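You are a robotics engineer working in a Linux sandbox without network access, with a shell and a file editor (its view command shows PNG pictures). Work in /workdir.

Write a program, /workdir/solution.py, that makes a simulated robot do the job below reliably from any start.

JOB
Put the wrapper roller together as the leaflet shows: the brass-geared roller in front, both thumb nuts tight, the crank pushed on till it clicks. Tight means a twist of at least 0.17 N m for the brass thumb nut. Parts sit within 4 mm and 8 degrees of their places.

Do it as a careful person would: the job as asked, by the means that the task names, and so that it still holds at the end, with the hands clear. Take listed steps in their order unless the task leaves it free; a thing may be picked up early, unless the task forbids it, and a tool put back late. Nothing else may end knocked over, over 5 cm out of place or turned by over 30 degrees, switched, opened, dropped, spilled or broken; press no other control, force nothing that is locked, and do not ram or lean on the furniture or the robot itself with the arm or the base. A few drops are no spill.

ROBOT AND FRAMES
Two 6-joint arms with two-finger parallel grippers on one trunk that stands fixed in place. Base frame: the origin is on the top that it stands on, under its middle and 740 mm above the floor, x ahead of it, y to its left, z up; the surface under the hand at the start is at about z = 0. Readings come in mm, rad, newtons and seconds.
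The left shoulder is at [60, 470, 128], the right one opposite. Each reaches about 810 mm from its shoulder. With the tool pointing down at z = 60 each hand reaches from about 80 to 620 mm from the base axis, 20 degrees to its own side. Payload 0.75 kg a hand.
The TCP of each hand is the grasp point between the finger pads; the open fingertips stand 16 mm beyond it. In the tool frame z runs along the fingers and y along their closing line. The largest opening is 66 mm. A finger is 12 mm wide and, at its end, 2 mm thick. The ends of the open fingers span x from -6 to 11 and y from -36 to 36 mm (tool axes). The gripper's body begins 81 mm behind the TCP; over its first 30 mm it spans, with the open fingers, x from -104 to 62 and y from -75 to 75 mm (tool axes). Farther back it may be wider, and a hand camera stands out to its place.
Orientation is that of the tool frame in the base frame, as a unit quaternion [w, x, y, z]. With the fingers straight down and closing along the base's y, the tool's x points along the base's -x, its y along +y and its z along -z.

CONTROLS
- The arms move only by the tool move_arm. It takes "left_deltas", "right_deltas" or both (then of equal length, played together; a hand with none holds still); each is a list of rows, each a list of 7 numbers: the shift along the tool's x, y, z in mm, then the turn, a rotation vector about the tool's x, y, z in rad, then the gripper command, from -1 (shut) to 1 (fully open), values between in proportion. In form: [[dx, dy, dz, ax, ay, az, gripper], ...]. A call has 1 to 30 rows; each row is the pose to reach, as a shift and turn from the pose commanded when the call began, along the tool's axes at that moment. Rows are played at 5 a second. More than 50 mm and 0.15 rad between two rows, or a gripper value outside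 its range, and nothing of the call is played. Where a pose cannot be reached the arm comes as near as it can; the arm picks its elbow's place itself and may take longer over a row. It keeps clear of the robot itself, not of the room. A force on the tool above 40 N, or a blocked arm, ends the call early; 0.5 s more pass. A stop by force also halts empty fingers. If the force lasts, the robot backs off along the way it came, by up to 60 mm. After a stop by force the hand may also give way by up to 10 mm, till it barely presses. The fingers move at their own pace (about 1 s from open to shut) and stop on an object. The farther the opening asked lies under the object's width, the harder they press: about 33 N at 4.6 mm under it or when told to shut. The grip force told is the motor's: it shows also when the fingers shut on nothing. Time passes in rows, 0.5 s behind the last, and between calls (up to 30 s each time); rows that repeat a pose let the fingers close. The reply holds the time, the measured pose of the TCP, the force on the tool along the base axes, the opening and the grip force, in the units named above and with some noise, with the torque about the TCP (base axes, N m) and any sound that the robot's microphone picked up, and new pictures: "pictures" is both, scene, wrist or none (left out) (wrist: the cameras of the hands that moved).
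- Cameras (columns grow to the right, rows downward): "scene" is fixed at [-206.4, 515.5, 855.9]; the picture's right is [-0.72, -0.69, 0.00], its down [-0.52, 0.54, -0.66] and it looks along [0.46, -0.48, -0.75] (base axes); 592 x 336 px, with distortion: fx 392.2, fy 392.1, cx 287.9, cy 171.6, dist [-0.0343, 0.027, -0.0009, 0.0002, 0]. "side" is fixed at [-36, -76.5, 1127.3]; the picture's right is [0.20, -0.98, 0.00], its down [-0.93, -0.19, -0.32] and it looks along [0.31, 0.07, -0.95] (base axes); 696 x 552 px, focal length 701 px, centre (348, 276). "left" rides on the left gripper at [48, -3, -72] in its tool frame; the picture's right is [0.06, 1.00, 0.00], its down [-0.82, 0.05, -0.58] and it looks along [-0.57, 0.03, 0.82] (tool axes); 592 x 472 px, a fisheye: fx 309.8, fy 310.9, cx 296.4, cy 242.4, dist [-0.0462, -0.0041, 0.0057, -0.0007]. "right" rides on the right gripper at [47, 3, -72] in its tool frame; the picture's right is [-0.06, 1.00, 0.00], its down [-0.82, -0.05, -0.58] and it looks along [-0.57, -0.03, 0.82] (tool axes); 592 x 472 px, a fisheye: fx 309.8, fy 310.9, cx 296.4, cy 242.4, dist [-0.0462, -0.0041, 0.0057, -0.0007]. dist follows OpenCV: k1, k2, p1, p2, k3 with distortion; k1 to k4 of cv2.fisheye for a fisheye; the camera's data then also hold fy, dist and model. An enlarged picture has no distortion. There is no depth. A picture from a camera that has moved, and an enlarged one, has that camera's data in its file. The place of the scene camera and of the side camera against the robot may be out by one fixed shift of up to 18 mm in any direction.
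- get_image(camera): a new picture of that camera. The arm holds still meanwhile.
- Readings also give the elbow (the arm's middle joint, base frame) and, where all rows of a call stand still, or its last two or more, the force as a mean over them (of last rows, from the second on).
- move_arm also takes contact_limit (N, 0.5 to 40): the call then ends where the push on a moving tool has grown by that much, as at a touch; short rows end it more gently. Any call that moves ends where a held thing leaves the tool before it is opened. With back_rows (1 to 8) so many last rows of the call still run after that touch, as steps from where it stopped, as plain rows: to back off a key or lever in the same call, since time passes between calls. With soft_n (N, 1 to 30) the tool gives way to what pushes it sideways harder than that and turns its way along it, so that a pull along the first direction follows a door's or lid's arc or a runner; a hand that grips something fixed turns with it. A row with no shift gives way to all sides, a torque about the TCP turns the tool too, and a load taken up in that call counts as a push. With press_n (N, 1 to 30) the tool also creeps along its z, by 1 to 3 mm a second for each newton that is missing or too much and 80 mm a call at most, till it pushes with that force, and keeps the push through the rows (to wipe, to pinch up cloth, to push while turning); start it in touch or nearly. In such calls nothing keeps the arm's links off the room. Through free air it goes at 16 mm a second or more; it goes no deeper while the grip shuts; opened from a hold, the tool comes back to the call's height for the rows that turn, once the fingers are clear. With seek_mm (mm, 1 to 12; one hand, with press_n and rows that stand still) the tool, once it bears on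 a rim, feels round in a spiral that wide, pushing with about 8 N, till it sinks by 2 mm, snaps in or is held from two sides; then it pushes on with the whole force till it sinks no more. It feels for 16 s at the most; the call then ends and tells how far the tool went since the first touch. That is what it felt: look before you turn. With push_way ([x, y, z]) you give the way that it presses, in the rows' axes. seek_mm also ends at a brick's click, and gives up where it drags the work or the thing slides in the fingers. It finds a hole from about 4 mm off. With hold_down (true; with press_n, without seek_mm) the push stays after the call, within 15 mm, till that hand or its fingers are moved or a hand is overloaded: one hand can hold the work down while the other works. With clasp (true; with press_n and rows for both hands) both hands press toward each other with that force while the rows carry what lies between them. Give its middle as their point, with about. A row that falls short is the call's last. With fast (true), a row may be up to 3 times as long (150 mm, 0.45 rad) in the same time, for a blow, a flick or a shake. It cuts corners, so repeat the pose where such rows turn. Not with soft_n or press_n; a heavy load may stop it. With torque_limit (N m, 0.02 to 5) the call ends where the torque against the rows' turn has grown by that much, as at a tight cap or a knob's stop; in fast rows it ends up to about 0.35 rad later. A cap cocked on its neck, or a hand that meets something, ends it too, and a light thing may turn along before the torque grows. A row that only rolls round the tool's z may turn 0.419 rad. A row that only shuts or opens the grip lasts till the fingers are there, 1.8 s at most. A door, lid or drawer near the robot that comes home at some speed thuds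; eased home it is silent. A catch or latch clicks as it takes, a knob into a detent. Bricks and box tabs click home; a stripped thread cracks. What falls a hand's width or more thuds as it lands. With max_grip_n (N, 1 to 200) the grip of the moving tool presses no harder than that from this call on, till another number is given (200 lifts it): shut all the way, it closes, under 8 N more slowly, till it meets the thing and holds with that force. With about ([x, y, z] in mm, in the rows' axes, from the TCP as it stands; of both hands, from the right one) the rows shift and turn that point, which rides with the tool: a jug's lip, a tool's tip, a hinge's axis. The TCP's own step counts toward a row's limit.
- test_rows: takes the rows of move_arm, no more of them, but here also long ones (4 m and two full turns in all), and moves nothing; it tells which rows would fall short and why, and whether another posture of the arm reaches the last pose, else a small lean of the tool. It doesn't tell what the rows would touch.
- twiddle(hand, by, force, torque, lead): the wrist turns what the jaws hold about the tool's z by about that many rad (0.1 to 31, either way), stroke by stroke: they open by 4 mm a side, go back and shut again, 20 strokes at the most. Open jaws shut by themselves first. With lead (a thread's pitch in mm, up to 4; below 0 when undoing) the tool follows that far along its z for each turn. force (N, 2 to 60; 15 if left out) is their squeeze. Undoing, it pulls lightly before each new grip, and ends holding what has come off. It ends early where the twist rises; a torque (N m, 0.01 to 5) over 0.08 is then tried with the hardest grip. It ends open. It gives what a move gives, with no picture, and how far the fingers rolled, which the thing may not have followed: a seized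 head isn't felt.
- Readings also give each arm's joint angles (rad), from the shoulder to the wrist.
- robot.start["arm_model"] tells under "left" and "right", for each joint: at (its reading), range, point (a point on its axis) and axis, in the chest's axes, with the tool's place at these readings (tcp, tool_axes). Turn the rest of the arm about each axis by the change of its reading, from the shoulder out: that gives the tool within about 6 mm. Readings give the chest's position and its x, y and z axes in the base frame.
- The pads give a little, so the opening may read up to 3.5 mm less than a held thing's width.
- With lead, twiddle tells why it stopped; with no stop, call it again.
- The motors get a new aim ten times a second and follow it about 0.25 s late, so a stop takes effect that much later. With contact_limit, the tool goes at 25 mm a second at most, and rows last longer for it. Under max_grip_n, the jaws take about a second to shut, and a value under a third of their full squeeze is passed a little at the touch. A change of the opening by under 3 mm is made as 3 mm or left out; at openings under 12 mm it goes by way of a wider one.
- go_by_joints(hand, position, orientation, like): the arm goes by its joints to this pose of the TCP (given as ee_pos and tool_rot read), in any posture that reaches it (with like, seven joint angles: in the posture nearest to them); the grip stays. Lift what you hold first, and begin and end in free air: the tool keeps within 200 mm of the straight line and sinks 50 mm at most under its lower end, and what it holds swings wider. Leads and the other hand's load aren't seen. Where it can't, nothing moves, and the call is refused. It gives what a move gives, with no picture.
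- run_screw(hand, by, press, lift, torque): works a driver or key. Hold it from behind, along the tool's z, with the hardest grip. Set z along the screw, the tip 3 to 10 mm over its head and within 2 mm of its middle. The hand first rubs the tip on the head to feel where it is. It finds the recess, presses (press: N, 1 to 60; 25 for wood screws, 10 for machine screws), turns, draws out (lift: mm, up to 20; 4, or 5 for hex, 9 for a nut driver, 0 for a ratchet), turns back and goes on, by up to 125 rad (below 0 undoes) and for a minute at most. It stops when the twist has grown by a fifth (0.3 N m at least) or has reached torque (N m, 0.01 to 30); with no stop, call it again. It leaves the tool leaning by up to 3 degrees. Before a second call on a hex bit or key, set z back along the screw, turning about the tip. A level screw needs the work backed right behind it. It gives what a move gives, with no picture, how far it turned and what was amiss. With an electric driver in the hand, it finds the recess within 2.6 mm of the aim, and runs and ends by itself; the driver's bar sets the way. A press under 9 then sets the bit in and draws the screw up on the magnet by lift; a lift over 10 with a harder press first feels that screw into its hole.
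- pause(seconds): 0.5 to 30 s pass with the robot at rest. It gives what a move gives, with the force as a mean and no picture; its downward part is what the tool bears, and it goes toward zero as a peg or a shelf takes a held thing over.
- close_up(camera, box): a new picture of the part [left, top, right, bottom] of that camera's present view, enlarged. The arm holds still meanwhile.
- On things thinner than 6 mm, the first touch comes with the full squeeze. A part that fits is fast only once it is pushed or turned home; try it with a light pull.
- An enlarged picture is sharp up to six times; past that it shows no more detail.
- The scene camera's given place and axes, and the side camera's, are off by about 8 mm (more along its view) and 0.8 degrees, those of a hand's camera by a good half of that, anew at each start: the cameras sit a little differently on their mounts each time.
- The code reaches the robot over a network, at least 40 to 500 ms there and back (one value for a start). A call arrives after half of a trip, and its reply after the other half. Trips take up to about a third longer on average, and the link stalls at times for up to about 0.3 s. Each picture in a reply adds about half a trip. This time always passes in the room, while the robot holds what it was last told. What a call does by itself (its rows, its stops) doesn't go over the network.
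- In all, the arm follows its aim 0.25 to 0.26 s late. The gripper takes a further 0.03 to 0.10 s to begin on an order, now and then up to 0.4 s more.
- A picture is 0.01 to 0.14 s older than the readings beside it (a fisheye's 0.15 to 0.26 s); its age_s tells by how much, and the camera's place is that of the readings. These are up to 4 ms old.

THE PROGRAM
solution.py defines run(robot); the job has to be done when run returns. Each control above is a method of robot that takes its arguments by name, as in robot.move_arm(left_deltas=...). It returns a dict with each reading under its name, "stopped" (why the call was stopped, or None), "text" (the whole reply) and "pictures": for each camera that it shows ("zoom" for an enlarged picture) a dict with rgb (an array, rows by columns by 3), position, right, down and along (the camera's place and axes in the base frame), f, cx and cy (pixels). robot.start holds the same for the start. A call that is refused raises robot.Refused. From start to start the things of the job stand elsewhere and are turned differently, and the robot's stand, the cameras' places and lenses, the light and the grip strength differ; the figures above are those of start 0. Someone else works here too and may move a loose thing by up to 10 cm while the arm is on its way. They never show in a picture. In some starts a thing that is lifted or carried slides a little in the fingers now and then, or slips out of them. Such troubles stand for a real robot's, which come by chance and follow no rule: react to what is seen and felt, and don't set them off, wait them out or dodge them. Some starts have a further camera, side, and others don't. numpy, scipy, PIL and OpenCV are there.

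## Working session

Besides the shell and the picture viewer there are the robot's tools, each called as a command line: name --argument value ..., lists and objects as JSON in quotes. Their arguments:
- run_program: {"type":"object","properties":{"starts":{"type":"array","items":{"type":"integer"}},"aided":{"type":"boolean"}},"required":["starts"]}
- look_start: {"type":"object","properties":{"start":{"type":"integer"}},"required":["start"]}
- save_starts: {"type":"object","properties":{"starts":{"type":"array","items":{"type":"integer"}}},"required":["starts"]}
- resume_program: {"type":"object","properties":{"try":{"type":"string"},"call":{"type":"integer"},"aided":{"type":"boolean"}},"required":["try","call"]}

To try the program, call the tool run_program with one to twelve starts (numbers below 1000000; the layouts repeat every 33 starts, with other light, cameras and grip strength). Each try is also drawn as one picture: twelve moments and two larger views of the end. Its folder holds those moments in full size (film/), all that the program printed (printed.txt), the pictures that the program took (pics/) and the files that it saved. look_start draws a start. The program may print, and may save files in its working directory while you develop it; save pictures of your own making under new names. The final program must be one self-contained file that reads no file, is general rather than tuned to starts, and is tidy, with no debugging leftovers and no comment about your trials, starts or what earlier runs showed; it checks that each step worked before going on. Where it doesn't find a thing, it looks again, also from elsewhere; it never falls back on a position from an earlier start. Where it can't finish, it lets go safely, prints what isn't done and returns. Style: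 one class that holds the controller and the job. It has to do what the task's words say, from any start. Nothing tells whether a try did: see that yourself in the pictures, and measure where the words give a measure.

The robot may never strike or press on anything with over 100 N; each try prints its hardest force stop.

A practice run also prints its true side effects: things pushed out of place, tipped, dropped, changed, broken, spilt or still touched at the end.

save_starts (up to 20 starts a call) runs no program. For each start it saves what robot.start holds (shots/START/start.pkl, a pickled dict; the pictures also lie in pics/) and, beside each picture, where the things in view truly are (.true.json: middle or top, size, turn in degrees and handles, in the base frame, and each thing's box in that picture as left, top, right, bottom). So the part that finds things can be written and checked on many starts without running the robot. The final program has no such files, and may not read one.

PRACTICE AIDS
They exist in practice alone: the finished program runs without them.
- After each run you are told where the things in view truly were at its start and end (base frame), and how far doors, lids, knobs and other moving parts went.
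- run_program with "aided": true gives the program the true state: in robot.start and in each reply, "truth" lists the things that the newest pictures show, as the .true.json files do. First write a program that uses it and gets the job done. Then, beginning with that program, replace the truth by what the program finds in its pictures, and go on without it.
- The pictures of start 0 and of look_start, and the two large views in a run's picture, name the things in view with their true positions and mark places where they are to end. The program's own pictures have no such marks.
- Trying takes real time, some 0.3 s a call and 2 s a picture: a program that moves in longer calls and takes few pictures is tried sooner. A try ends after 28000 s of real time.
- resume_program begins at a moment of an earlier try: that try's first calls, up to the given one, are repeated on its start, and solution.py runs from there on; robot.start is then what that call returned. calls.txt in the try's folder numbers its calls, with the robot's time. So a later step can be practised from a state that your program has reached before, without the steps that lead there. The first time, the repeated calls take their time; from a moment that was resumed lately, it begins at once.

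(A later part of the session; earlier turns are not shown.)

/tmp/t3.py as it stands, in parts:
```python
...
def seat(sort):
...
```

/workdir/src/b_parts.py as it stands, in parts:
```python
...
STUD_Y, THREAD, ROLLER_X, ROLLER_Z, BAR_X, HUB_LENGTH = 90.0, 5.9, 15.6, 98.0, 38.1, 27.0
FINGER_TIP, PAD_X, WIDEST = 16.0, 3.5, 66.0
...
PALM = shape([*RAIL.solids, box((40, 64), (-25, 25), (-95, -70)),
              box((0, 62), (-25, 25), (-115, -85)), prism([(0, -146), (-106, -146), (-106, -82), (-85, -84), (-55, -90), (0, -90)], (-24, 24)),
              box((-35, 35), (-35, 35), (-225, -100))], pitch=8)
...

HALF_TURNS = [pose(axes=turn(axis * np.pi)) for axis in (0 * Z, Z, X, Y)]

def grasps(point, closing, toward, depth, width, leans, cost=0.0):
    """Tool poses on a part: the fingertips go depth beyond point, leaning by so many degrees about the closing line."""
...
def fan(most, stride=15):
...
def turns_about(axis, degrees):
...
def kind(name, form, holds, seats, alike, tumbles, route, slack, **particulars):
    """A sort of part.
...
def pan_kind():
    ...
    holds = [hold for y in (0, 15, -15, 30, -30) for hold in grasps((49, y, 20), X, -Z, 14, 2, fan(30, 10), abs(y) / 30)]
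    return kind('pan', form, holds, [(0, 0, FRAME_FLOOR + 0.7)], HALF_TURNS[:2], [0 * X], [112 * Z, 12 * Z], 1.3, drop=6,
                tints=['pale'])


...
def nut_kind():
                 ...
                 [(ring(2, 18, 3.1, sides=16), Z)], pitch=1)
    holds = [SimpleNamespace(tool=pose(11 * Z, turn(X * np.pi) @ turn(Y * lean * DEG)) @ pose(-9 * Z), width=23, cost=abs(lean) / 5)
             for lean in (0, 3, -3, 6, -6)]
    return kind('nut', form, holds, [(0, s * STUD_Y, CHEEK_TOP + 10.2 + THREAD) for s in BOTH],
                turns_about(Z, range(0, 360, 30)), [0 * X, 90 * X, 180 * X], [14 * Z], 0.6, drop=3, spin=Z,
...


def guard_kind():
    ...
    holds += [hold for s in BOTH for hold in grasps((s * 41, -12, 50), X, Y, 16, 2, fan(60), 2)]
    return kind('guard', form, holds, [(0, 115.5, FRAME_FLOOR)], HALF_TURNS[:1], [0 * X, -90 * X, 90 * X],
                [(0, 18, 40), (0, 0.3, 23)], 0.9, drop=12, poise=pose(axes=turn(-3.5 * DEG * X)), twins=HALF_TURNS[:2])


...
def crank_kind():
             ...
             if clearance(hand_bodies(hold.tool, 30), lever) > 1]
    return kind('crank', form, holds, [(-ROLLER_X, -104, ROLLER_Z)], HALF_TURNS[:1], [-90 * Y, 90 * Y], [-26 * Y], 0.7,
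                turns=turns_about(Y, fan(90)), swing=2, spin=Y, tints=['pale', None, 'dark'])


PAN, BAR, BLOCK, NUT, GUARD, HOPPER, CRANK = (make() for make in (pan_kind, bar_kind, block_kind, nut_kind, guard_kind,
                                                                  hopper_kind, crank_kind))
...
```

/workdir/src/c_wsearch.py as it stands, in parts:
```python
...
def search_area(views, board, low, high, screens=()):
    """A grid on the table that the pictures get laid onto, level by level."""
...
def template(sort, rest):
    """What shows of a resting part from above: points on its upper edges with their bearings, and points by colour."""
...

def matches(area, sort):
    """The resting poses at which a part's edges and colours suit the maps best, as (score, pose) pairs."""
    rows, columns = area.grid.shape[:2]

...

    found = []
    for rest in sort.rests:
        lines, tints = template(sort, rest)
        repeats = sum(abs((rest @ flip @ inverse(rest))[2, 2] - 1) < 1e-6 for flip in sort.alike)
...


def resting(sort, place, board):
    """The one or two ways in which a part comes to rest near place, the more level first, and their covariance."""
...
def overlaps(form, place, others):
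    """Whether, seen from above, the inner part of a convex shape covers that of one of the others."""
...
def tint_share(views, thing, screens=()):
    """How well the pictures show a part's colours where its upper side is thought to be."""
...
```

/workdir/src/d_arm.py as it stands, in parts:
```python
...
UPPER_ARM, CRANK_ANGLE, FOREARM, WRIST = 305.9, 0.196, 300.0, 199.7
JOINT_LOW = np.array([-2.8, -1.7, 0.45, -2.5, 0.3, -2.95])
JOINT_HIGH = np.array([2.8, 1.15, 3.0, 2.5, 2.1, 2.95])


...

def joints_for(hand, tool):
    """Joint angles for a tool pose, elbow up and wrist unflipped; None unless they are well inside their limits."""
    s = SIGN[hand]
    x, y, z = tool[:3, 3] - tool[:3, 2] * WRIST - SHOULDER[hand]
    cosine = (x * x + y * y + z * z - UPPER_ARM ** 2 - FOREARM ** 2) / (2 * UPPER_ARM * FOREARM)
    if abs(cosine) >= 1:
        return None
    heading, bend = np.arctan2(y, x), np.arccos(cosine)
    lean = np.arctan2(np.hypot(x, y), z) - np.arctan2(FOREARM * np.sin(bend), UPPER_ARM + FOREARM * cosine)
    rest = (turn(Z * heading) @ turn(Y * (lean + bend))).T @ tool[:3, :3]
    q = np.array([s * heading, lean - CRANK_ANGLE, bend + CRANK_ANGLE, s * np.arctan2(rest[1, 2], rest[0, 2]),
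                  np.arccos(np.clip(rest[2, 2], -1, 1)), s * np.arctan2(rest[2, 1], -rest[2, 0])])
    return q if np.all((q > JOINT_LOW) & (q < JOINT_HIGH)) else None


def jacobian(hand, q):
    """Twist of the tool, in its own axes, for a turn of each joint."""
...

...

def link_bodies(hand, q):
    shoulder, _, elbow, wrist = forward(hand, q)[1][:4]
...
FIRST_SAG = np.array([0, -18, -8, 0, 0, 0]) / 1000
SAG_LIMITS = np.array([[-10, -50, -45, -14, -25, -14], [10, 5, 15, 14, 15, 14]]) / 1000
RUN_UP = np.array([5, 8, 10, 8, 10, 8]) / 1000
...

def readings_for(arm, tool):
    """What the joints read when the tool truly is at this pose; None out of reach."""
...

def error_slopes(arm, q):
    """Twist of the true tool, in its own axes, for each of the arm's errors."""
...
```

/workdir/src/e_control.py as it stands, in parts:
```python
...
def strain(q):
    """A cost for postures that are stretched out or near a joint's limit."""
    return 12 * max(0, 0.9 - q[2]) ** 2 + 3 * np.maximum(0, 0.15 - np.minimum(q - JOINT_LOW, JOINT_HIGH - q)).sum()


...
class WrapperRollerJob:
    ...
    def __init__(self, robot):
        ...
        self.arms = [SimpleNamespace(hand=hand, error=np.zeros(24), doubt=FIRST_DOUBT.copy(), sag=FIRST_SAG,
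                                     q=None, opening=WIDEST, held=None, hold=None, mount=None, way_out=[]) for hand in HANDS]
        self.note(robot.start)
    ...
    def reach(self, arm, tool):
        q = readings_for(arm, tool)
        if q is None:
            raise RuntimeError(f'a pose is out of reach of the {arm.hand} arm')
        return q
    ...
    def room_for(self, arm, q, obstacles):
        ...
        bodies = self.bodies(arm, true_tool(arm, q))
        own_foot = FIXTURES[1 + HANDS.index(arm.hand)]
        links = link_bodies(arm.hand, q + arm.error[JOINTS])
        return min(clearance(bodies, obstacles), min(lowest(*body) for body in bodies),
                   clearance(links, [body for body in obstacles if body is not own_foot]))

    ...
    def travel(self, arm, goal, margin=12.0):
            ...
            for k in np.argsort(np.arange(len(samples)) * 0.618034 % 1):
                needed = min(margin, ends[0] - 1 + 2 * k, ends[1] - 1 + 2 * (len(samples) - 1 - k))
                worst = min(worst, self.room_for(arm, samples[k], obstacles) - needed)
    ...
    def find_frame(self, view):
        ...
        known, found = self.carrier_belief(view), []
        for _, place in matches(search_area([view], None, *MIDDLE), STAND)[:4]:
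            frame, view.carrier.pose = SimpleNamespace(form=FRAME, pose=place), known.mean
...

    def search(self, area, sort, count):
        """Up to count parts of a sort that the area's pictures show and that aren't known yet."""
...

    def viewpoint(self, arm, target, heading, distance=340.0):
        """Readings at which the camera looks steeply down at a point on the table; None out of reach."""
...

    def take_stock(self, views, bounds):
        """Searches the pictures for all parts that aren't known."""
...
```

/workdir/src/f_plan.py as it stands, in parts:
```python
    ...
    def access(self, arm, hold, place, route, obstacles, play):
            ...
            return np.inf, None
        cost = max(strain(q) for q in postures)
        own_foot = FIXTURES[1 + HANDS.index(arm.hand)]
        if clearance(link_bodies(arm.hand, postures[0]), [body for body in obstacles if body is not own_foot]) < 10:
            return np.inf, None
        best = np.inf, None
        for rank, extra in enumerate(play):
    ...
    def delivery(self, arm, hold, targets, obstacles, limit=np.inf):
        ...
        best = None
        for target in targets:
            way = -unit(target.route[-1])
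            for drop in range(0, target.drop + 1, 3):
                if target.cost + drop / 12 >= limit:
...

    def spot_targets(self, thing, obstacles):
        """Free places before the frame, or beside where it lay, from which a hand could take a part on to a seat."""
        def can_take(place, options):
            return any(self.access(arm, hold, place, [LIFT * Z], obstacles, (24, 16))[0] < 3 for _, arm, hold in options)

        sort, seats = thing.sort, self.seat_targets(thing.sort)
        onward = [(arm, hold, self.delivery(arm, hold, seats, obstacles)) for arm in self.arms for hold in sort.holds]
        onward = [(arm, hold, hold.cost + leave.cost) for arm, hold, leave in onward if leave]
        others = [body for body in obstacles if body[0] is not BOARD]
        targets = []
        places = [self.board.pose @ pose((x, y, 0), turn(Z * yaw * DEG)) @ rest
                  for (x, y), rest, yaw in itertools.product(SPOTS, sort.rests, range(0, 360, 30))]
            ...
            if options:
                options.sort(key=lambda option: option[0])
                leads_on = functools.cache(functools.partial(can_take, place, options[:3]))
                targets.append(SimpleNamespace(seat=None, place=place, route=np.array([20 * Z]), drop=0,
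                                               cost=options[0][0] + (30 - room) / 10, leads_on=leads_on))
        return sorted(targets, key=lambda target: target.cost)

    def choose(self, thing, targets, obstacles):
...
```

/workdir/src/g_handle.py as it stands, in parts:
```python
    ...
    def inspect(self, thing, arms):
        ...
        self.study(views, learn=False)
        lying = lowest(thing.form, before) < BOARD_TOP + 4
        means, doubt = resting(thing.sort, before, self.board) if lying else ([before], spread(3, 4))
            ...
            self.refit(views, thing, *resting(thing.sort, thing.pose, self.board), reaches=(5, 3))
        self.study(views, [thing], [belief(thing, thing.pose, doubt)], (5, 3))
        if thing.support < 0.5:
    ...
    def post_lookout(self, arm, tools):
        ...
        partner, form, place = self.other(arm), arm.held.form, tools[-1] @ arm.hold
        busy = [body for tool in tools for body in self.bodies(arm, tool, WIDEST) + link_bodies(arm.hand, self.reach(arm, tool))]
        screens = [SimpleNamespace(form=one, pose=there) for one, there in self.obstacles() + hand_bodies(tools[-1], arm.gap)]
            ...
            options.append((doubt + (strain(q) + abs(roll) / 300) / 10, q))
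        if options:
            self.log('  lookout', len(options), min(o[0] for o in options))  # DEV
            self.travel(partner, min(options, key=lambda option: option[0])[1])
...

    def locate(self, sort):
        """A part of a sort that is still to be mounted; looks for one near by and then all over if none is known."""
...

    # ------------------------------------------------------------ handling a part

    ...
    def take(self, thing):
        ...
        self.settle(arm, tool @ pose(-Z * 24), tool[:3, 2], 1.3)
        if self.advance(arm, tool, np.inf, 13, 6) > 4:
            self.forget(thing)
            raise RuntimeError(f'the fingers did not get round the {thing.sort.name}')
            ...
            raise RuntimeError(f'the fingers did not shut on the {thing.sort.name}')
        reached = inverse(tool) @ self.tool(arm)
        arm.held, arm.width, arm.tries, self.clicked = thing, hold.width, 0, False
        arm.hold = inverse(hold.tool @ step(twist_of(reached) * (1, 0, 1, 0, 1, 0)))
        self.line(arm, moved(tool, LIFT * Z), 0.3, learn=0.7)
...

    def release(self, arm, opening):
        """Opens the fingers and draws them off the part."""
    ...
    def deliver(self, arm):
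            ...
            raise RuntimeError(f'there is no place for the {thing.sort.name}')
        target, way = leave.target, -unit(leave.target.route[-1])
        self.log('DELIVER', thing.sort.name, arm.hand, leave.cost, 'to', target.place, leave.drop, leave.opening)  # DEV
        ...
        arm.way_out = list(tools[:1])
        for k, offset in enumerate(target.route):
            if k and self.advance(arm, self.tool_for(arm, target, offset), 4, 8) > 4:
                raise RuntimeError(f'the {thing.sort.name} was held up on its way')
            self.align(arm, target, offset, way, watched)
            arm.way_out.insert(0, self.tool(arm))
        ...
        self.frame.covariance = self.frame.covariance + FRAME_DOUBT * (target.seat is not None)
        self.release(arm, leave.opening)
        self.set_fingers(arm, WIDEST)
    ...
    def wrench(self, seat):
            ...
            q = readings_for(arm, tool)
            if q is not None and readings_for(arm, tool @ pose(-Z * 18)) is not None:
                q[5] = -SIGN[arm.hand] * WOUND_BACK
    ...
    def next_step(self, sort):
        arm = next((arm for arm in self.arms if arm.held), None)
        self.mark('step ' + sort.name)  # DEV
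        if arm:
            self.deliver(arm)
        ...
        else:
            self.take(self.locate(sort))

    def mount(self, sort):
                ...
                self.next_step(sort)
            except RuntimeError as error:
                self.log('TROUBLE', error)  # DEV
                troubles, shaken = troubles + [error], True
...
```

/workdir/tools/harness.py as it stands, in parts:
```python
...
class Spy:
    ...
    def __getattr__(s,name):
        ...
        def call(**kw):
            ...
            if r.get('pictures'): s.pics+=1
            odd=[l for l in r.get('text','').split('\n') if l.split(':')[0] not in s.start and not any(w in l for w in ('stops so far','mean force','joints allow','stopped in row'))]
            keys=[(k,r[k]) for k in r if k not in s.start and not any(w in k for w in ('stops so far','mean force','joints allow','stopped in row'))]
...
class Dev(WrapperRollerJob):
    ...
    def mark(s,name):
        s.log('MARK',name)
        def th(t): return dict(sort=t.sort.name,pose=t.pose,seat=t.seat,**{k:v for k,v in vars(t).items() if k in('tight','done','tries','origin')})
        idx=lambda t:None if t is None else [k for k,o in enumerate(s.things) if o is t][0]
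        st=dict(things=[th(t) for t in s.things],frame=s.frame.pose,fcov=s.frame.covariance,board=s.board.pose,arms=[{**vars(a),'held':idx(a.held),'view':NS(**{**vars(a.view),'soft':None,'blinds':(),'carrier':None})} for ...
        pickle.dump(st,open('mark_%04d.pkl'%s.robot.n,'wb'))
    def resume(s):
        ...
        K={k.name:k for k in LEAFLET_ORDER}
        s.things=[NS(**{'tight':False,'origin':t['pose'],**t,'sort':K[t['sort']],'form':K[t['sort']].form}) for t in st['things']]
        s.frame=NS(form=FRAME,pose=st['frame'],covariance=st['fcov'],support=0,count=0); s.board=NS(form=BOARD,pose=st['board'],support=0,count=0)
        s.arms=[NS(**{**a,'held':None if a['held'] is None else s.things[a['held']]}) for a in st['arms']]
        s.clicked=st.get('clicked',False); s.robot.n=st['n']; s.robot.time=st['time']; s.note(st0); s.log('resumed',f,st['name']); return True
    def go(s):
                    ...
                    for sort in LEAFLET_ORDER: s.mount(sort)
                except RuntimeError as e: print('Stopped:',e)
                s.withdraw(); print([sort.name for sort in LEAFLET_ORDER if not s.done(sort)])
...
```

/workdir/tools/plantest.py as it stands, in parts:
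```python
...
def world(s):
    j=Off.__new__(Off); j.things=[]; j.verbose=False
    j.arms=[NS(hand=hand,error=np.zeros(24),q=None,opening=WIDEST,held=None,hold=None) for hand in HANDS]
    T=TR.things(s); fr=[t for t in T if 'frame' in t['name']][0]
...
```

```bash
cd /workdir
python3 - <<'E'
import sys; sys.path.insert(0,'tools')
from frommark import *
A=[]
for d in sorted(glob.glob('runs/036_*')):
    for t in pickle.load(open(d+'/dev.pkl','rb'))['traces']:
        if t['learn']==0.5 : A.append(np.r_[t['sag']+ (t['goal']-t['q']),t['sag']])
A=np.array(A)*1000
print(len(A)); 
for p in (0.2,1,5,50,95,99,99.8): print(p,np.round(np.percentile(A[:,:6],p,axis=0)))
print((A[:,6:]<=SAG_LIMITS[0]*1000+.01).mean(0).round(3),(A[:,6:]>=SAG_LIMITS[1]*1000-.01).mean(0).round(3))
E
python3 - <<'E'
import json
for t in json.load(open('/workdir/shots/4/pics/000_scene.true.json')) if __import__('os').path.exists('/workdir/shots/4/pics/000_scene.true.json') else []: print(t if not isinstance(t,dict) else {k:v for k,v in t.items() if k in('name','size','centre')})
E
cat tools/truth.py
```

```text
2260
0.2 [-22. -44. -43. -25. -44. -25.]
1 [-16. -38. -35. -22. -40. -19.]
5 [ -9. -30. -23. -15. -23. -12.]
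50 [ -1. -11.  -6.   1.   1.   1.]
95 [14. 25. 29. 18. 12. 18.]
99 [26. 42. 39. 29. 16. 31.]
99.8 [29. 47. 49. 35. 19. 42.]
[0.01 0.   0.   0.01 0.04 0.01] [0.04 0.14 0.11 0.06 0.   0.05]
time_s
things
import json,glob
def things(s):
    out={}
    for c in ['side','scene','left','right']:
        try: d=json.load(open(f'/workdir/shots/{s}/pics/000_{c}.true.json'))
        except FileNotFoundError: continue
        for t in d['things']:
            out[(t['name'],tuple(t['centre']))]=t
    return list(out.values())
```

```bash
cd /workdir && ls runs/036_start5/look07*.png | head -5; grep "candidate crank" runs/036_start5/log.txt | awk '$1>728' | head -8 | cut -c1-150; python3 - <<'E'
import cv2,glob,numpy as np
fs=sorted(glob.glob('/workdir/runs/036_start5/look07[3-4]*.png'))[:2]; print(fs)
cv2.imwrite('/workdir/v/m.png',np.hstack([cv2.imread(f) for f in fs]))
import pickle
st=pickle.load(open('/workdir/shots/4/start.pkl','rb'))
print([ (np.round(j['range'],2).tolist()) for j in st['arm_model']['left']['joints']] if 'joints' in st['arm_model']['left'] else st['arm_model']['left'])
E
```

```text
runs/036_start5/look0703.png
runs/036_start5/look0714.png
runs/036_start5/look0718.png
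runs/036_start5/look0721.png
runs/036_start5/look0731.png
 734 1188   candidate crank 0.25 0.06 0.76 84 0.09 [560.3 -302.9 18.8 -68.3 -68.8 -69.5]
 734 1188   candidate crank 0.23 0.31 0.41 121 0.03 [506.0 -132.5 23.0 69.6 -64.5 60.3]
 734 1188   candidate crank 0.23 0.26 0.52 136 0.02 [506.3 -74.9 22.9 -69.8 72.7 80.0]
 734 1188   candidate crank 0.22 0.23 0.51 87 0.02 [511.9 -104.6 22.8 80.9 -57.6 68.7]
 734 1188   candidate crank 0.22 0.35 0.33 178 0.02 [506.2 -213.0 22.7 73.1 -62.8 62.3]
 760 1225   candidate crank 0.32 0.30 0.39 103 0.17 [338.2 -551.7 10.6 -1.2 89.0 0.6]
 760 1225   candidate crank 0.30 0.30 0.36 126 0.16 [360.1 -549.9 10.9 -6.2 88.8 6.2]
 760 1225   candidate crank 0.30 0.26 0.44 140 0.16 [370.9 -552.2 9.6 -2.2 89.5 -0.9]
['/workdir/runs/036_start5/look0731.png', '/workdir/runs/036_start5/look0734.png']
{'at': [0.64263, -0.14539, 0.0, 1.57586, -0.00017, 1.73014, 0.64106], 'range': [[-3.05433, 3.05433], [-1.81514, 1.22173], [0.0, 0.0], [0.03491, 3.10669], [-3.05433, 3.05433], [-1.8326, 2.19911], [-3.05433, 3.05433]], 'point': [[60.0, 470.0, -48.0], [60.0, 470.0, 0.0], [60.0, 470.0, 0.0], [72.4, 460.7, 305.5], [230.9, 342.1, 333.5], [310.2, 282.7, 347.5], [308.6, 283.9, 242.8]], 'axis': [[0.0, 0.0, -1.0], [0.5993, 0.8005, 0.0], [0.0, 0.0, 0.0], [0.5993, 0.8005, 0.0], [-0.7927, 0.5934, -0.14], [0.5993, 0.8005, 0.0001], [0.015, -0.0114, 0.9998]], 'slides': [False, False, False, False, False, False, False], 'tcp': [307.2, 285.0, 147.8], 'tool_axes': [[-0.9999, 0.0006, 0.0142], [0.0008, 0.9999, 0.0114], [-0.0142, 0.0114, -0.9998]]}
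```

View /workdir/v/m.png

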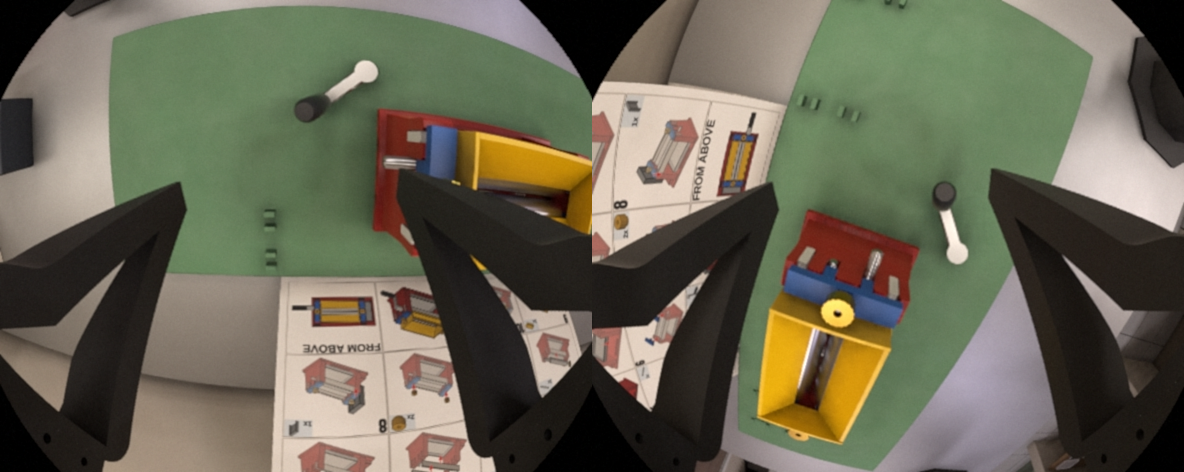

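```bash
cd /workdir && for r in 1 11 13 12; do echo == $r; grep "roll\|left at nut" runs/036_start$r/log.txt | grep -B3 -A1 "roll 0.60" | grep -v "^--" | grep -v "roll -" | cut -c1-215 | sed 's/stopped in row/row/; s/(.* hand): the torque.*//; s/free.*seat//' ; done; grep -n -i "torque\|twist\|N m" runs/036_start1/printed.txt | head
```

```text
== 1
 402  665     roll 5.20 [-0.17 -91.17 152.88] -0.96 21.80 -0.36 row 8 
 411  678     roll 0.60 [-0.57 -90.36 154.47] -2.15 21.80 -0.33 row 5 
 417  686   left at nut  0.91 32 [0.1 -90.0 133.3 0.0 -0.0 -0.0] T[-150, -43, 17] yaw -132 tilt 0 T[0, -90, 142] yaw 171 tilt 0 frame [415.0, 14.0] -90
 498  856     roll 5.20 [0.50 90.40 151.63] 0.96 22.50 -0.25 row 8 
 508  870     roll 0.60 [0.13 90.40 156.10] 2.33 21.80 -0.19 row 3 
 514  876   left at nut  0.82 35 [-0.0 90.3 133.3 0.0 0.0 -0.0] T[0, 90, 142] yaw -18 tilt 0 T[0, -90, 142] yaw 171 tilt 0 frame [415.0, 14.0] -90
== 11
 398  808     roll 5.20 [0.19 -91.43 152.75] -1.00 21.60 -0.37 row 8 
 408  825     roll 0.60 [1.05 -91.06 154.69] -2.16 21.60 -0.15 row 5 
 414  835   left at nut  0.88 31 [0.2 -90.3 133.3 -0.0 0.0 -0.0] T[-133, -111, 17] yaw -109 tilt 0 T[0, -90, 142] yaw 30 tilt 0 frame [415.0, 14.0] -90
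 482  972     roll 5.20 [-1.17 89.81 149.82] 0.12 20.40 -0.16 row 12 
 491  988     roll 0.60 [-0.27 90.87 153.05] 2.05 21.60 0.07 
 519 1073     roll 5.20 [-1.40 90.12 150.98] -1.65 21.60 -0.42 row 18 
 526 1085     roll 0.60 [-0.59 89.98 152.86] 2.68 21.60 -0.28 row 3 
 532 1093   left at nut  0.85 37 [-0.1 90.4 133.5 0.0 0.1 -0.0] T[0, 90, 142] yaw -69 tilt 0 T[0, -90, 142] yaw 30 tilt 0 frame [415.0, 14.0] -90
== 13
 412  666     roll 5.20 [-0.38 -90.17 151.70] -0.36 22.40 -0.19 row 11 
 417  672     roll 0.60 [1.77 -90.08 151.50] -2.31 21.80 -0.09 row 3 
 423  678   left at nut  0.85 30 [0.1 -90.3 133.3 -0.0 0.0 -0.0] T[-151, -68, 19] yaw -150 tilt 90 T[0, -90, 142] yaw -174 tilt 0 frame [415.0, -36.0] -90
== 12
 402  662     roll 5.20 [-1.14 -91.49 152.99] -0.38 21.60 -0.33 row 10 
 412  676     roll 0.60 [-0.31 -90.67 152.13] -2.18 21.60 -0.25 row 4 
 418  683   left at nut  0.89 32 [0.0 -90.0 133.4 0.0 0.0 0.0] T[-140, -85, 17] yaw -90 tilt 0 T[0, -90, 142] yaw 31 tilt 0 frame [415.0, 14.0] -90
 502  844     roll 5.20 [-0.62 90.68 154.61] 0.73 21.80 -0.43 row 9 
 511  855     roll 0.60 [-0.32 89.79 154.77] 2.47 21.70 -0.20 row 3 
 517  862   left at nut  0.78 34 [-0.0 90.2 133.4 0.0 0.0 0.0] T[0, 90, 142] yaw -117 tilt 0 T[0, -90, 142] yaw 32 tilt 0 frame [415.0, 14.0] -90
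```

```bash
cd /workdir && cp -r src src_036 && cat tools/ed.py && python3 - <<'E'
import sys; sys.path.insert(0,'tools')
from ed import *
# ---- reach
f='src/d_arm.py'
sub(f,'''JOINT_LOW = np.array([-2.8, -1.7, 0.45, -2.5, 0.3, -2.95])
JOINT_HIGH = np.array([2.8, 1.15, 3.0, 2.5, 2.1, 2.95])
''','''# Plans keep the joints between JOINT_LOW and JOINT_HIGH; corrections on the way may use up to JOINT_STOPS.
JOINT_LOW = np.array([-2.8, -1.7, 0.47, -2.5, 0.3, -2.9])
JOINT_HIGH = np.array([2.8, 1.12, 2.95, 2.5, 2.08, 2.9])
JOINT_STOPS = np.array([[-3, -1.75, 0.3, -3, 0.15, -3], [3, 1.18, 3.05, 3, 2.16, 3]])
''')
between(f,'def joints_for(hand, tool):','def jacobian','''def joints_for(hand, tool):
    """Joint angles for a tool pose, elbow up and wrist unflipped; for one too far away, those of the stretched arm."""
    s = SIGN[hand]
    x, y, z = tool[:3, 3] - tool[:3, 2] * WRIST - SHOULDER[hand]
    cosine = np.clip((x * x + y * y + z * z - UPPER_ARM ** 2 - FOREARM ** 2) / (2 * UPPER_ARM * FOREARM), -1, 0.985)
    heading, bend = np.arctan2(y, x), np.arccos(cosine)
    lean = np.arctan2(np.hypot(x, y), z) - np.arctan2(FOREARM * np.sin(bend), UPPER_ARM + FOREARM * cosine)
    rest = (turn(Z * heading) @ turn(Y * (lean + bend))).T @ tool[:3, :3]
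    return np.array([s * heading, lean - CRANK_ANGLE, bend + CRANK_ANGLE, s * np.arctan2(rest[1, 2], rest[0, 2]),
                     np.arccos(np.clip(rest[2, 2], -1, 1)), s * np.arctan2(rest[2, 1], -rest[2, 0])])


''')
between(f,'def readings_for(arm, tool):','def error_slopes','''def nearest_readings(arm, tool):
    """What the joints read when the tool truly is as near to this pose as it can get."""
    ideal = inverse(foot_shift(arm)) @ tool @ inverse(step(arm.error[TOOL] + arm.error[LOCAL]))
    return np.clip(joints_for(arm.hand, ideal) - arm.error[JOINTS], *JOINT_STOPS)


def readings_for(arm, tool):
    """What the joints read when the tool truly is at this pose; None unless that is well within reach."""
    q = nearest_readings(arm, tool)
    return q if np.all((q > JOINT_LOW) & (q < JOINT_HIGH)) else None


''')
sub(f,'[[-10, -50, -45, -14, -25, -14], [10, 5, 15, 14, 15, 14]]','[[-16, -55, -50, -26, -48, -26], [18, 30, 42, 26, 22, 30]]')
sub(f,'''def link_bodies(hand, q):''','''def own_foot(hand):
    return FIXTURES[1 + HANDS.index(hand)]


def link_bodies(hand, q):''')
f='src/e_control.py'
sub(f,'''    return 12 * max(0, 0.9 - q[2]) ** 2 + 3 * np.maximum(0, 0.15 - np.minimum(q - JOINT_LOW, JOINT_HIGH - q)).sum()
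''','''    return 12 * max(0, 0.9 - q[2]) ** 2 + 10 * np.maximum(0, 0.15 - np.minimum(q - JOINT_LOW, JOINT_HIGH - q)).sum()
''')
sub(f,'''        q = readings_for(arm, tool)
        if q is None:
            raise RuntimeError(f'a pose is out''','''        q = nearest_readings(arm, tool)
        if apart(true_tool(arm, q), tool) > 10:
            raise RuntimeError(f'a pose is out''')
sub(f,'''        own_foot = FIXTURES[1 + HANDS.index(arm.hand)]
''','')
sub(f,'if body is not own_foot]','if body is not own_foot(arm.hand)]')
sub(f,'ends[0] - 1 + 2 * k, ends[1] - 1 + 2 * (len(samples) - 1 - k))','ends[0] - 1 + 1.5 * k, ends[1] - 1 + 1.5 * (len(samples) - 1 - k))')
sub(f,'''q=None, opening=WIDEST, held=None, hold=None, mount=None, way_out=[]) for hand in HANDS]''',
'''q=None, opening=WIDEST, held=None, hold=None, mount=None, way_out=[], misses=[])
                     for hand in HANDS]''')
f='src/f_plan.py'
sub(f,'''        cost = max(strain(q) for q in postures)
        own_foot = FIXTURES[1 + HANDS.index(arm.hand)]
        if clearance(link_bodies(arm.hand, postures[0]), [body for body in obstacles if body is not own_foot]) < 10:
            return np.inf, None
''','''        if clearance(link_bodies(arm.hand, postures[0]), [body for body in obstacles if body is not own_foot(arm.hand)]) < 10:
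            return np.inf, None
        cost = max(strain(q) for q in postures) + 2.5 * sum(apart(tool, miss) < 14 for miss in arm.misses)
        cost += (36 - clearance([(PALM, forward(arm.hand, postures[0])[0])], [own_foot(arm.hand)], 36)) / 3
''')
sub(f,'''        for target in targets:
            way = -unit(target.route[-1])
''','''        for target in (target for target in targets if target.seat is None or hold.cost < INTERIM):
            way = -unit(target.route[-1])
''')
# ---- parts
f='src/b_parts.py'
sub(f,'''HALF_TURNS = [''','''INTERIM = 5  # from this cost on, a hold only serves to lay a part down anew
HALF_TURNS = [''')
sub(f,"[0 * X], [112 * Z, 12 * Z], 1.3, drop=6,","[0 * X], [(-112, 0, 40), 15 * Z], 1.3, drop=6,")
sub(f,'''cost=abs(lean) / 5)
             for lean in (0, 3, -3, 6, -6)]
''','''cost=abs(lean) / 8)
             for lean in (0, 4, -4, 8, -8, 13, -13)]
    holds += [hold for lean in (40, 50, 130, 140) for hold in grasps((0, 0, 11.5), Y, turn(Y * lean * DEG) @ -Z, 4.5, 23, [0], 3)]
''')
sub(f,'''    return kind('crank', form, holds, [(-ROLLER_X, -104, ROLLER_Z)], HALF_TURNS[:1], [-90 * Y, 90 * Y], [-26 * Y], 0.7,
                turns=turns_about(Y, fan(90)), swing=2, spin=Y, tints=['pale', None, 'dark'])''',
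'''    holds += [hold for lean in (40, -40, 50, -50, 60, -60)
              for hold in grasps((0, -62, -57), Z, turn(Z * lean * DEG) @ Y, 4, 20, [0], INTERIM)]
    return kind('crank', form, holds, [(-ROLLER_X, -104, ROLLER_Z)], HALF_TURNS[:1], [-90 * Y, 90 * Y, -66 * X], [-26 * Y], 0.7,
                turns=turns_about(Y, fan(90)), swing=2, spin=Y, tints=['pale', None, 'dark'])''')
sub(f,"[0 * X, -90 * X, 90 * X],\n                [(0, 18, 40)","[0 * X, -90 * X, 90 * X, 90 * Y, -90 * Y],\n                [(0, 18, 40)")
E
python3 - <<'E'
import sys; sys.path.insert(0,'/workdir/tools')
from lib import *
r=CRANK.rests[2]; c=apply(r,CRANK.form.corners); print(np.round(np.c_[c,CRANK.form.corners][np.argsort(c[:,2])[:6]],1), c.max(0))
E
```

```text
def sub(path,a,b,cnt=1):
    path='/workdir/src/'+path if '/' not in path else path
    s=open(path).read()
    assert a in s,(path,a)
    open(path,'w').write(s.replace(a,b,cnt))
def between(path,a,b,new):
    path='/workdir/src/'+path if '/' not in path else path
    s=open(path).read(); i=s.index(a); j=s.index(b,i+1) if b else len(s)
    open(path,'w').write(s[:i]+new+s[j:])
[[  0.  -10.    0.    0.    0.  -11. ]
 [ -6.5 -65.3   0.   -6.5 -22.5 -61.5]
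 [  6.5 -65.3   0.    6.5 -22.5 -61.5]
 [  2.1  -9.9   0.1   2.1   0.  -10.8]
 [ -2.1  -9.9   0.1  -2.1   0.  -10.8]
 [ -4.2  -9.3   0.3  -4.2   0.  -10.2]] [11.   10.05 62.6 ]
```

```bash
cd /workdir && python3 - <<'E'
import sys; sys.path.insert(0,'tools')
from ed import *
f='src/c_wsearch.py'
sub(f,'''def matches(area, sort):
    """The resting poses at which a part's edges and colours suit the maps best, as (score, pose) pairs."""''',
'''def propped(sort):
    """The poses over level ground that a part may have when it lies on other things or leans against them."""
    found = []
    for rest in sort.rests:
        found += [moved(rest, Z * height) for height in range(8, 136, 8)]
        for axis, extent in zip((Y, X), np.ptp(apply(rest, sort.form.corners), axis=0)):
            stride = min(24 / extent, 0.3)
            for angle, sign in itertools.product(np.arange(stride, 1, stride), BOTH):
                leaning = pose(axes=turn(axis * sign * angle)) @ rest
                found.append(moved(leaning, -Z * lowest(sort.form, leaning)))
    return found


def matches(area, sort, rests):
    """Where, shifted and turned from one of rests, a part's edges and colours suit the maps best, as (score, pose) pairs."""''')
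sub(f,'''    for rest in sort.rests:
        lines, tints = template(sort, rest)''','''    for rest in rests:
        lines, tints = template(sort, rest)''')
sub(f,'''[:40]''','''[:400]''')
f='src/e_control.py'
sub(f,"matches(search_area([view], None, *MIDDLE), STAND)[:4]","matches(search_area([view], None, *MIDDLE), STAND, STAND.rests)[:4]")
between(f,'    def search(self, area, sort, count):','    def viewpoint','''    def lying_guesses(self, area, sort):
        """Likely poses of a part on the bare table or board."""
        occupied = [(thing.sort.bulk, thing.pose) for thing in self.things] + [(STAND.bulk, self.frame.pose), *FIXTURES]
        return (match for match in matches(area, sort, sort.rests) if not overlaps(sort.bulk, match[1], occupied))

    def propped_guesses(self, area, sort):
        """Likely poses of a part on top of other things or against them."""
        props, known = [body for body in self.obstacles() if body[0] is not BOARD], []
        for score, place in matches(area, sort, propped(sort)):
            if all(apart(place, other) > 12 for other in known) and -7 < clearance([(sort.form, place)], props) < 7:
                known.append(place)
                yield score, place

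    def candidate(self, area, sort, score, place, is_propped):
        """A part fitted to the area's best pictures from a guess, with its merit."""
        thing = SimpleNamespace(sort=sort, form=sort.form, pose=place, seat=None, tight=False, propped=is_propped)
        screens = [self.frame, *self.things]
        views = sorted(area.views, key=lambda view: -len(visible_edges(view, thing, screens, 4).index))[:4]
        for reaches in ((8, 5), (5, 3)):
            self.refit(views, thing, *self.expected(thing), reaches=reaches, spacing=3)
        edges = (0.7 * thing.support + 0.3 * thing.detail) * thing.count / (thing.count + 8)
        thing.merit = edges * np.sqrt(score * tint_share(views, thing, screens)) * (0.9 if is_propped else 1)
        self.log('  candidate', sort.name, is_propped, score, thing.support, thing.detail, thing.count, thing.merit, thing.pose)  # DEV
        return thing

    def expected(self, thing):
        """The poses that a part that isn't held may have near the one it is thought to have, and their covariance."""
        if thing.propped or lowest(thing.form, thing.pose) > BOARD_TOP + 4:
            return [thing.pose], spread(3, 5)
        return resting(thing.sort, thing.pose, self.board)

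    def search(self, area, sort, count, anyhow):
        """Up to count parts of a sort that the area's pictures show; with anyhow, also those that don't lie flat."""
        guesses = [(*guess, False) for guess in itertools.islice(self.lying_guesses(area, sort), 3 + 2 * count)]
        guesses += [(*guess, True) for guess in itertools.islice(self.propped_guesses(area, sort), 10 * anyhow)]
        found = [self.candidate(area, sort, score, place @ twin, how) for score, place, how in guesses for twin in sort.twins]
        taken = []
        for thing in sorted(found, key=lambda one: -one.merit):
            if thing.merit > 0.36 and not overlaps(sort.bulk, thing.pose, [(sort.bulk, other.pose) for other in taken]):
                taken += [thing] * (clearance([(sort.form, thing.pose)], self.obstacles()) > -6)
        return taken[:count]

''')
between(f,'    def take_stock(self, views, bounds):',None,'''    def take_stock(self, views, bounds, lost=None):
        """Searches the pictures for all parts that aren't known; a lost sort may have fallen anyhow, even into a seat."""
        area = search_area(views, self.board, *bounds, self.fixed_screens() + self.things)
        for sort in SEARCH_ORDER:
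            missing = len(sort.seats) - sum(thing.sort is sort for thing in self.things)
            for thing in self.search(area, sort, missing, sort is lost) if missing else ():
                if any(seated(sort, self.frame.pose @ target.seat, thing.pose) for target in self.seat_targets(sort)):
                    thing.seat = inverse(self.frame.pose) @ thing.pose
                self.things.append(thing)
''')
f='src/g_handle.py'
between(f,'''        lying = lowest(thing.form, before)''','''        self.study(views, [thing], [belief(thing, thing.pose, doubt)], (5, 3))''','''        means, doubt = self.expected(thing)
        self.refit(views, thing, [moved(mean, 6 * way) for way in (0 * X, X, -X, Y, -Y) for mean in means], doubt)
        self.refit(views, thing, *self.expected(thing), reaches=(5, 3))
''')
between(f,'    def locate(self, sort):','    # ------------------------------------------------------------ handling','''    def look_round(self, arm, point):
        """Two pictures of the table round a point, from different sides, as far as they are in reach."""
        x, y = point - SHOULDER[arm.hand][:2]
        views = [self.overlook(arm, point, np.arctan2(y, x) / DEG + turned) for turned in (-35, 35)]
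        return [view for view in views if view]

    def locate(self, sort):
        """Looks for a part of a sort that isn't known: with one hand and then both where it last was, then all over."""
        rounds = [(functools.partial(self.survey, turned), TABLE) for turned in (0, 25, -25)]
        if self.last_place is not None:
            middle, self.last_place = self.last_place[:2], None
            rounds[:0] = [(functools.partial(self.look_round, arm, middle), (middle - 190, middle + 190))
                          for arm in self.arms[::1 if middle[1] > 0 else -1]]
        views, known = [], sum(thing.sort is sort for thing in self.things)
        for take_pictures, bounds in rounds:
            new = take_pictures()
            for view in new:
                self.study([view], reaches=(20, 10, 5, 3))
            views = new + views[:2]
            if new:
                self.take_stock(views, bounds, sort)
            if sum(thing.sort is sort for thing in self.things) > known:
                return
        raise LookupError(f'no {sort.name} was found')

''')
sub(f,'''        if self.advance(arm, tool, np.inf, 13, 6) > 4:
            self.forget(thing)''','''        arm.misses.append(tool)
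        if self.advance(arm, tool, np.inf, 13, 6) > 4:
            self.forget(thing)''')
sub(f,'''        reached = inverse(tool) @ self.tool(arm)
        arm.held, arm.width, arm.tries, self.clicked = thing, hold.width, 0, False
''','''        reached = inverse(arm.misses.pop()) @ self.tool(arm)
        arm.held, arm.grasp, arm.tries, thing.propped, self.clicked = thing, hold, 0, False, False
''')
between(f,'    def release(self, arm, opening):','        target, way = leave.target','''    def release(self, arm, opening, shake=False):
        """Opens the fingers and draws them off the part; with shake, they first nudge it to and fro so that it drops in."""
        thing, tool = arm.held, self.tool(arm)
        if apart(true_tool(arm, arm.goal), tool) > 2.5:
            self.relax(arm)
        thing.pose, arm.held = tool @ arm.hold, None
        if shake:
            self.set_fingers(arm, arm.grasp.width + 8)
            for shift in (8, -8, 0):
                self.line(arm, moved(tool, shift * self.frame.pose[:3, 0]), 0.3)
                self.log('  nudge', self.tool(arm)[:3, 3] - tool[:3, 3], self.true('pan'))  # DEV
        self.set_fingers(arm, opening)
        self.line(arm, self.hover(arm, tool, thing), 0.3)

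    def deliver(self, arm):
        """Takes the held part to its target, lets go of it there and looks how it lies."""
        thing, hold = arm.held, SimpleNamespace(**{**vars(arm.grasp), 'tool': inverse(arm.hold)})
        leave = self.plan(thing, functools.partial(self.delivery, arm, hold), arm.tries < 4)
        obstacles = self.obstacles()
        leave = leave or self.delivery(arm, hold, self.spot_targets(thing, obstacles, False), obstacles)
        if leave is None:
            raise RuntimeError(f'there is no place for the {thing.sort.name}')
''')
sub(f,'''        for k, offset in enumerate(target.route):
''','''        for k, (offset, onward) in enumerate(zip(target.route, [*target.route[1:], 0 * way])):
''')
sub(f,"self.align(arm, target, offset, way, watched)","self.align(arm, target, offset, unit(onward - offset), watched)")
sub(f,"self.release(arm, leave.opening)","self.release(arm, leave.opening, thing.sort is PAN and target.seat is not None)")
sub(f,"link_bodies(arm.hand, self.reach(arm, tool))]","link_bodies(arm.hand, nearest_readings(arm, tool))]")
sub(f,'''            if q is not None and readings_for(arm, tool @ pose(-Z * 18)) is not None:''','''            if q is not None and q[2] > 0.55 and readings_for(arm, tool @ pose(-Z * 18)) is not None:''')
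sub(f,'''        arm = next((arm for arm in self.arms if arm.held), None)
''','''        arm = next((arm for arm in self.arms if arm.held), None)
        loose = [thing for thing in self.things if thing.sort is sort and thing.seat is None]
''')
sub(f,'''        else:
            self.take(self.locate(sort))''','''        elif loose and self.last_place is None:
            self.take(max(loose, key=lambda thing: thing.pose[2, 3] > 60))
        else:
            self.locate(sort)''')
sub(f,'''        except RuntimeError as error:
            print('Stopped:', error)''','''        except (RuntimeError, LookupError) as error:
            print('Stopped:', error)''')
f='src/f_plan.py'
sub(f,'''    def spot_targets(self, thing, obstacles):
        """Free places before the frame, or beside where it lay, from which a hand could take a part on to a seat."""''',
'''    def spot_targets(self, thing, obstacles, go_on=True):
        """Free places for a part before the frame or beside where it lay; with go_on, those from which a hand could take
        it on to a seat."""''')
sub(f,'''        sort, seats = thing.sort, self.seat_targets(thing.sort)
''','''        sort, seats, targets = thing.sort, self.seat_targets(thing.sort) * go_on, []
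''')
sub(f,'''        targets = []
        places''','''        places''')
between(f,'''            if options:
                options.sort''','''        return sorted(targets''','''            options.sort(key=lambda option: option[0])
            if options or not go_on:
                leads_on = functools.cache(functools.partial(can_take, place, options[:3]))
                targets.append(SimpleNamespace(seat=None, place=place, route=np.array([20 * Z]), drop=0, leads_on=leads_on,
                                               cost=sum(option[0] for option in options[:1]) + (30 - room) / 10))
''')
sub(f,'''            return any(self.access(arm, hold, place, [LIFT * Z], obstacles, (24, 16))[0] < 3 for _, arm, hold in options)''',
'''            return not go_on or any(self.access(arm, hold, place, [LIFT * Z], obstacles, (24, 16))[0] < 3
                                    for _, arm, hold in options)''')
f='tools/harness.py'
sub(f,"'tight','done','tries','origin'","'tight','done','tries','origin','propped'")
sub(f,"{'tight':False,'origin'","{'tight':False,'propped':False,'origin'")
sub(f,"s.arms=[NS(**{**a,","s.last_place=st.get('last_place'); s.arms=[NS(**{'misses':[],'grasp':NS(width=a.get('width'),cost=0),**a,")
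sub(f,"clicked=s.clicked)","clicked=s.clicked,last_place=s.last_place)")
sub(f,"except RuntimeError as e","except (RuntimeError,LookupError) as e")
f='tools/frommark.py'
sub(f,"{'tight':False,'origin'","{'tight':False,'propped':False,'origin'")
sub(f,"s.arms=[NS(**{**a,","s.arms=[NS(**{'misses':[],'grasp':NS(width=a.get('width'),cost=0),**a,")
sub('tools/plantest.py',"held=None,hold=None)","held=None,hold=None,misses=[])")
E
cat tools/searchtest.py; python3 tools/plantest.py 4 10 0 15
```

```text
import sys; sys.path.insert(0,'/workdir/tools')
from frommark import *
import truth as TR
for run in sys.argv[1:]:
    s,views=survey_of(run); s.out=open('/tmp/cand.txt','w'); s.things=[]; t0=time.process_time()
    s.take_stock(views,TABLE); T=TR.things(int(run.split('start')[1])%33); fo=np.array([t for t in T if 'frame' in t['name']][0]['centre'])-(0,14,77)
    out=[]
    for th in s.things:
        c=apply(inverse(s.frame.pose)@th.pose,th.form.centre)+fo
        d=min(np.linalg.norm(c-t['centre']) for t in T if th.sort.name.split()[0] in t['name'].split())
        out.append('%s %.0f m%.2f'%(th.sort.name[:4],d,th.merit)+(' yaw%.0f'%np.degrees(twist_of(th.pose)[5]) if th.sort is GUARD else '')+(' FLIP' if th.sort is NUT and th.pose[2,2]<.9 else ''))
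    print(run,len(s.things),'%.0fs'%(time.process_time()-t0),', '.join(out))
4 [415   0] pan:l0.3/0d3 | bar:r0.8/30 | bar:r0.9/15 | idle:l1.8/30d21 | driv:l3.3/33d27 | bloc:l0.0/0 | bloc:r0.5/0 | nut:r0.8/0 | nut:r3.0/40 | guar:r3.2/0 l3.2/3d12 | hopp:r0.0/40 | cran:r2.6/50 7s
10 [415 -50] pan:l2.0/20d3 | bar:r0.5/15 | bar:r0.5/0 | idle:l2.3/31d24 | driv:l3.6/42d27 | bloc:l0.4/15 | bloc:r0.5/0 | nut:r0.6/0 | nut:r3.0/40 | guar:r3.2/0 l3.2/3d12 | hopp:r0.0/40 | cran:r2.4/48 8s
0 [415   0] pan:l0.3/0d3 | bar:r0.8/30 | bar:r8.0/0 r2.9/90 | idle:l1.8/30d21 | driv:l3.3/33d27 | bloc:l0.0/0 | bloc:r0.5/0 | nut:r0.8/0 | nut:l3.0/40 | guar:r3.2/0 l3.2/3d12 | hopp:r0.0/40 | cran:r2.6/50 32s
15 [365 -50] pan:l1.1/10d3 | bar:r0.3/0 | bar:r0.5/0 | idle:l2.1/31d21 | driv:l3.3/33d27 | bloc:r0.5/0 | bloc:l0.1/0 | nut:r0.6/0 | nut:l3.0/40 | guar:r3.2/0 l3.2/3d12 | hopp:r0.0/40 | cran:r2.2/48 8s
```

```bash
cd /workdir && cat > tools/resttest.py <<'E'
"""resttest.py start sortprefix restindex n : can the planner go on from random resting poses?"""
import sys; sys.path.insert(0,'/workdir/tools')
from plantest import *
s,name,ri,n=int(sys.argv[1]),sys.argv[2],int(sys.argv[3]),int(sys.argv[4])
rng=np.random.default_rng(ri+s); sort=[k for k in LEAFLET_ORDER if k.name.startswith(name)][0]
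out=[]; t0=time.time()
for i in range(n):
    j=world(s)
    for k in LEAFLET_ORDER[:LEAFLET_ORDER.index(sort)]:
        for th in [t for t in j.things if t.sort is k]: th.seat=j.seat_targets(k)[0].seat; th.pose=j.frame.pose@th.seat
    th=[t for t in j.things if t.sort is sort][0]; o=th.pose[:3,3].copy(); goal=j.frame.pose[:3,3]
    while True:
        p=o+(goal-o)*rng.uniform(0,.7)+rng.normal(0,25,3); p[2]=8
        th.pose=resting(sort,pose(p,turn(Z*rng.uniform(0,6.3)))@sort.rests[ri],j.board)[0][0]
        if clearance([(sort.form,th.pose)],[b for b in j.obstacles([th]) if b[0] is not BOARD])>3: break
    txt='(%d,%d)'%tuple(p[:2])
    for leg in range(3):
        th.origin=th.pose; p=j.plan(th,functools.partial(j.choose,th))
        if not p: txt+='FAIL'; break
        txt+='%s%.1f '%(p.arm.hand[0],p.cost)
        th.pose=p.leave.target.place; th.seat=p.leave.target.seat
        if th.seat is not None: break
    out.append(txt.strip())
print(name,ri,' | '.join(out),'%.0fs'%(time.time()-t0),flush=True)
E
(for a in "nut 1" "nut 2" "crank 2" "crank 0" "crank 1" "idler 0"; do python3 tools/resttest.py 4 $a 6; done > /tmp/a.txt 2>&1 &
for a in "block 1" "block 2" "guard 1" "guard 2" "guard 3" "guard 0" ; do python3 tools/resttest.py 4 $a 6; done > /tmp/b.txt 2>&1; wait); cat /tmp/a.txt /tmp/b.txt
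```

```text
nut 1 (320,-62)r8.2 l3.0 | (298,-114)l7.8 r3.1 | (308,-94)FAIL | (343,-80)r3.9 | (319,-56)FAIL | (279,-133)r3.5 41s
nut 2 (372,-144)r10.7 l3.1 | (323,-61)r11.9 l3.1 | (249,-149)r10.7 l3.1 | (327,-65)r11.8 l3.0 | (272,-110)r10.7 l3.1 | (321,-68)r11.9 l3.0 85s
crank 2 (432,-234)FAIL | (398,-173)r5.4 r0.4 | (345,-293)r5.4 r0.4 | (357,-236)r5.4 r0.4 | (389,-171)r5.4 r0.4 | (374,-238)r5.4 r0.4 8s
crank 0 (367,-198)r8.3 | (335,-175)r7.8 r2.6 | (386,-201)r2.7 | (392,-211)r2.7 | (357,-256)r3.3 | (381,-139)r8.8 r2.6 5s
crank 1 (363,-126)r7.9 | (369,-220)r0.5 | (360,-173)r0.9 | (395,-141)r0.5 | (354,-245)r0.5 | (403,-238)r0.5 1s
idler 0 (360,274)l1.8 | (367,227)l1.9 | (345,180)l1.8 | (375,173)l2.7 | (401,197)l1.9 | (371,201)l1.8 14s
block 1 (255,110)l4.1 | (272,91)l4.2 | (169,108)l4.1 | (119,191)l4.1 | (288,80)l5.8 | (273,94)l4.5 3s
block 2 (283,50)FAIL | (213,178)FAIL | (106,161)FAIL | (205,202)FAIL | (148,162)FAIL | (312,50)FAIL 21s
guard 1 (356,-184)r5.6 l3.2 | (405,-183)r17.4 l3.2 | (347,-164)r5.7 l3.2 | (400,-167)r5.6 l3.2 | (396,-162)FAIL | (343,-136)r5.6 l3.2 13s
guard 2 (377,-174)FAIL | (365,-124)FAIL | (357,-120)FAIL | (339,-143)FAIL | (399,-157)FAIL | (379,-184)FAIL 8s
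guard 3 (392,-151)r3.2 l3.2 | (375,-197)r7.1 l3.2 | (326,-138)r3.2 l3.2 | (333,-165)r3.6 l3.2 | (343,-182)r6.3 l3.2 | (327,-146)r7.1 l3.2 10s
guard 0 (359,-186)r3.2 l3.2 | (411,-182)r3.2 l3.2 | (371,-225)r3.2 l3.2 | (373,-222)r3.2 l3.2 | (360,-228)l6.1 | (358,-165)r3.2 l3.2 9s
```

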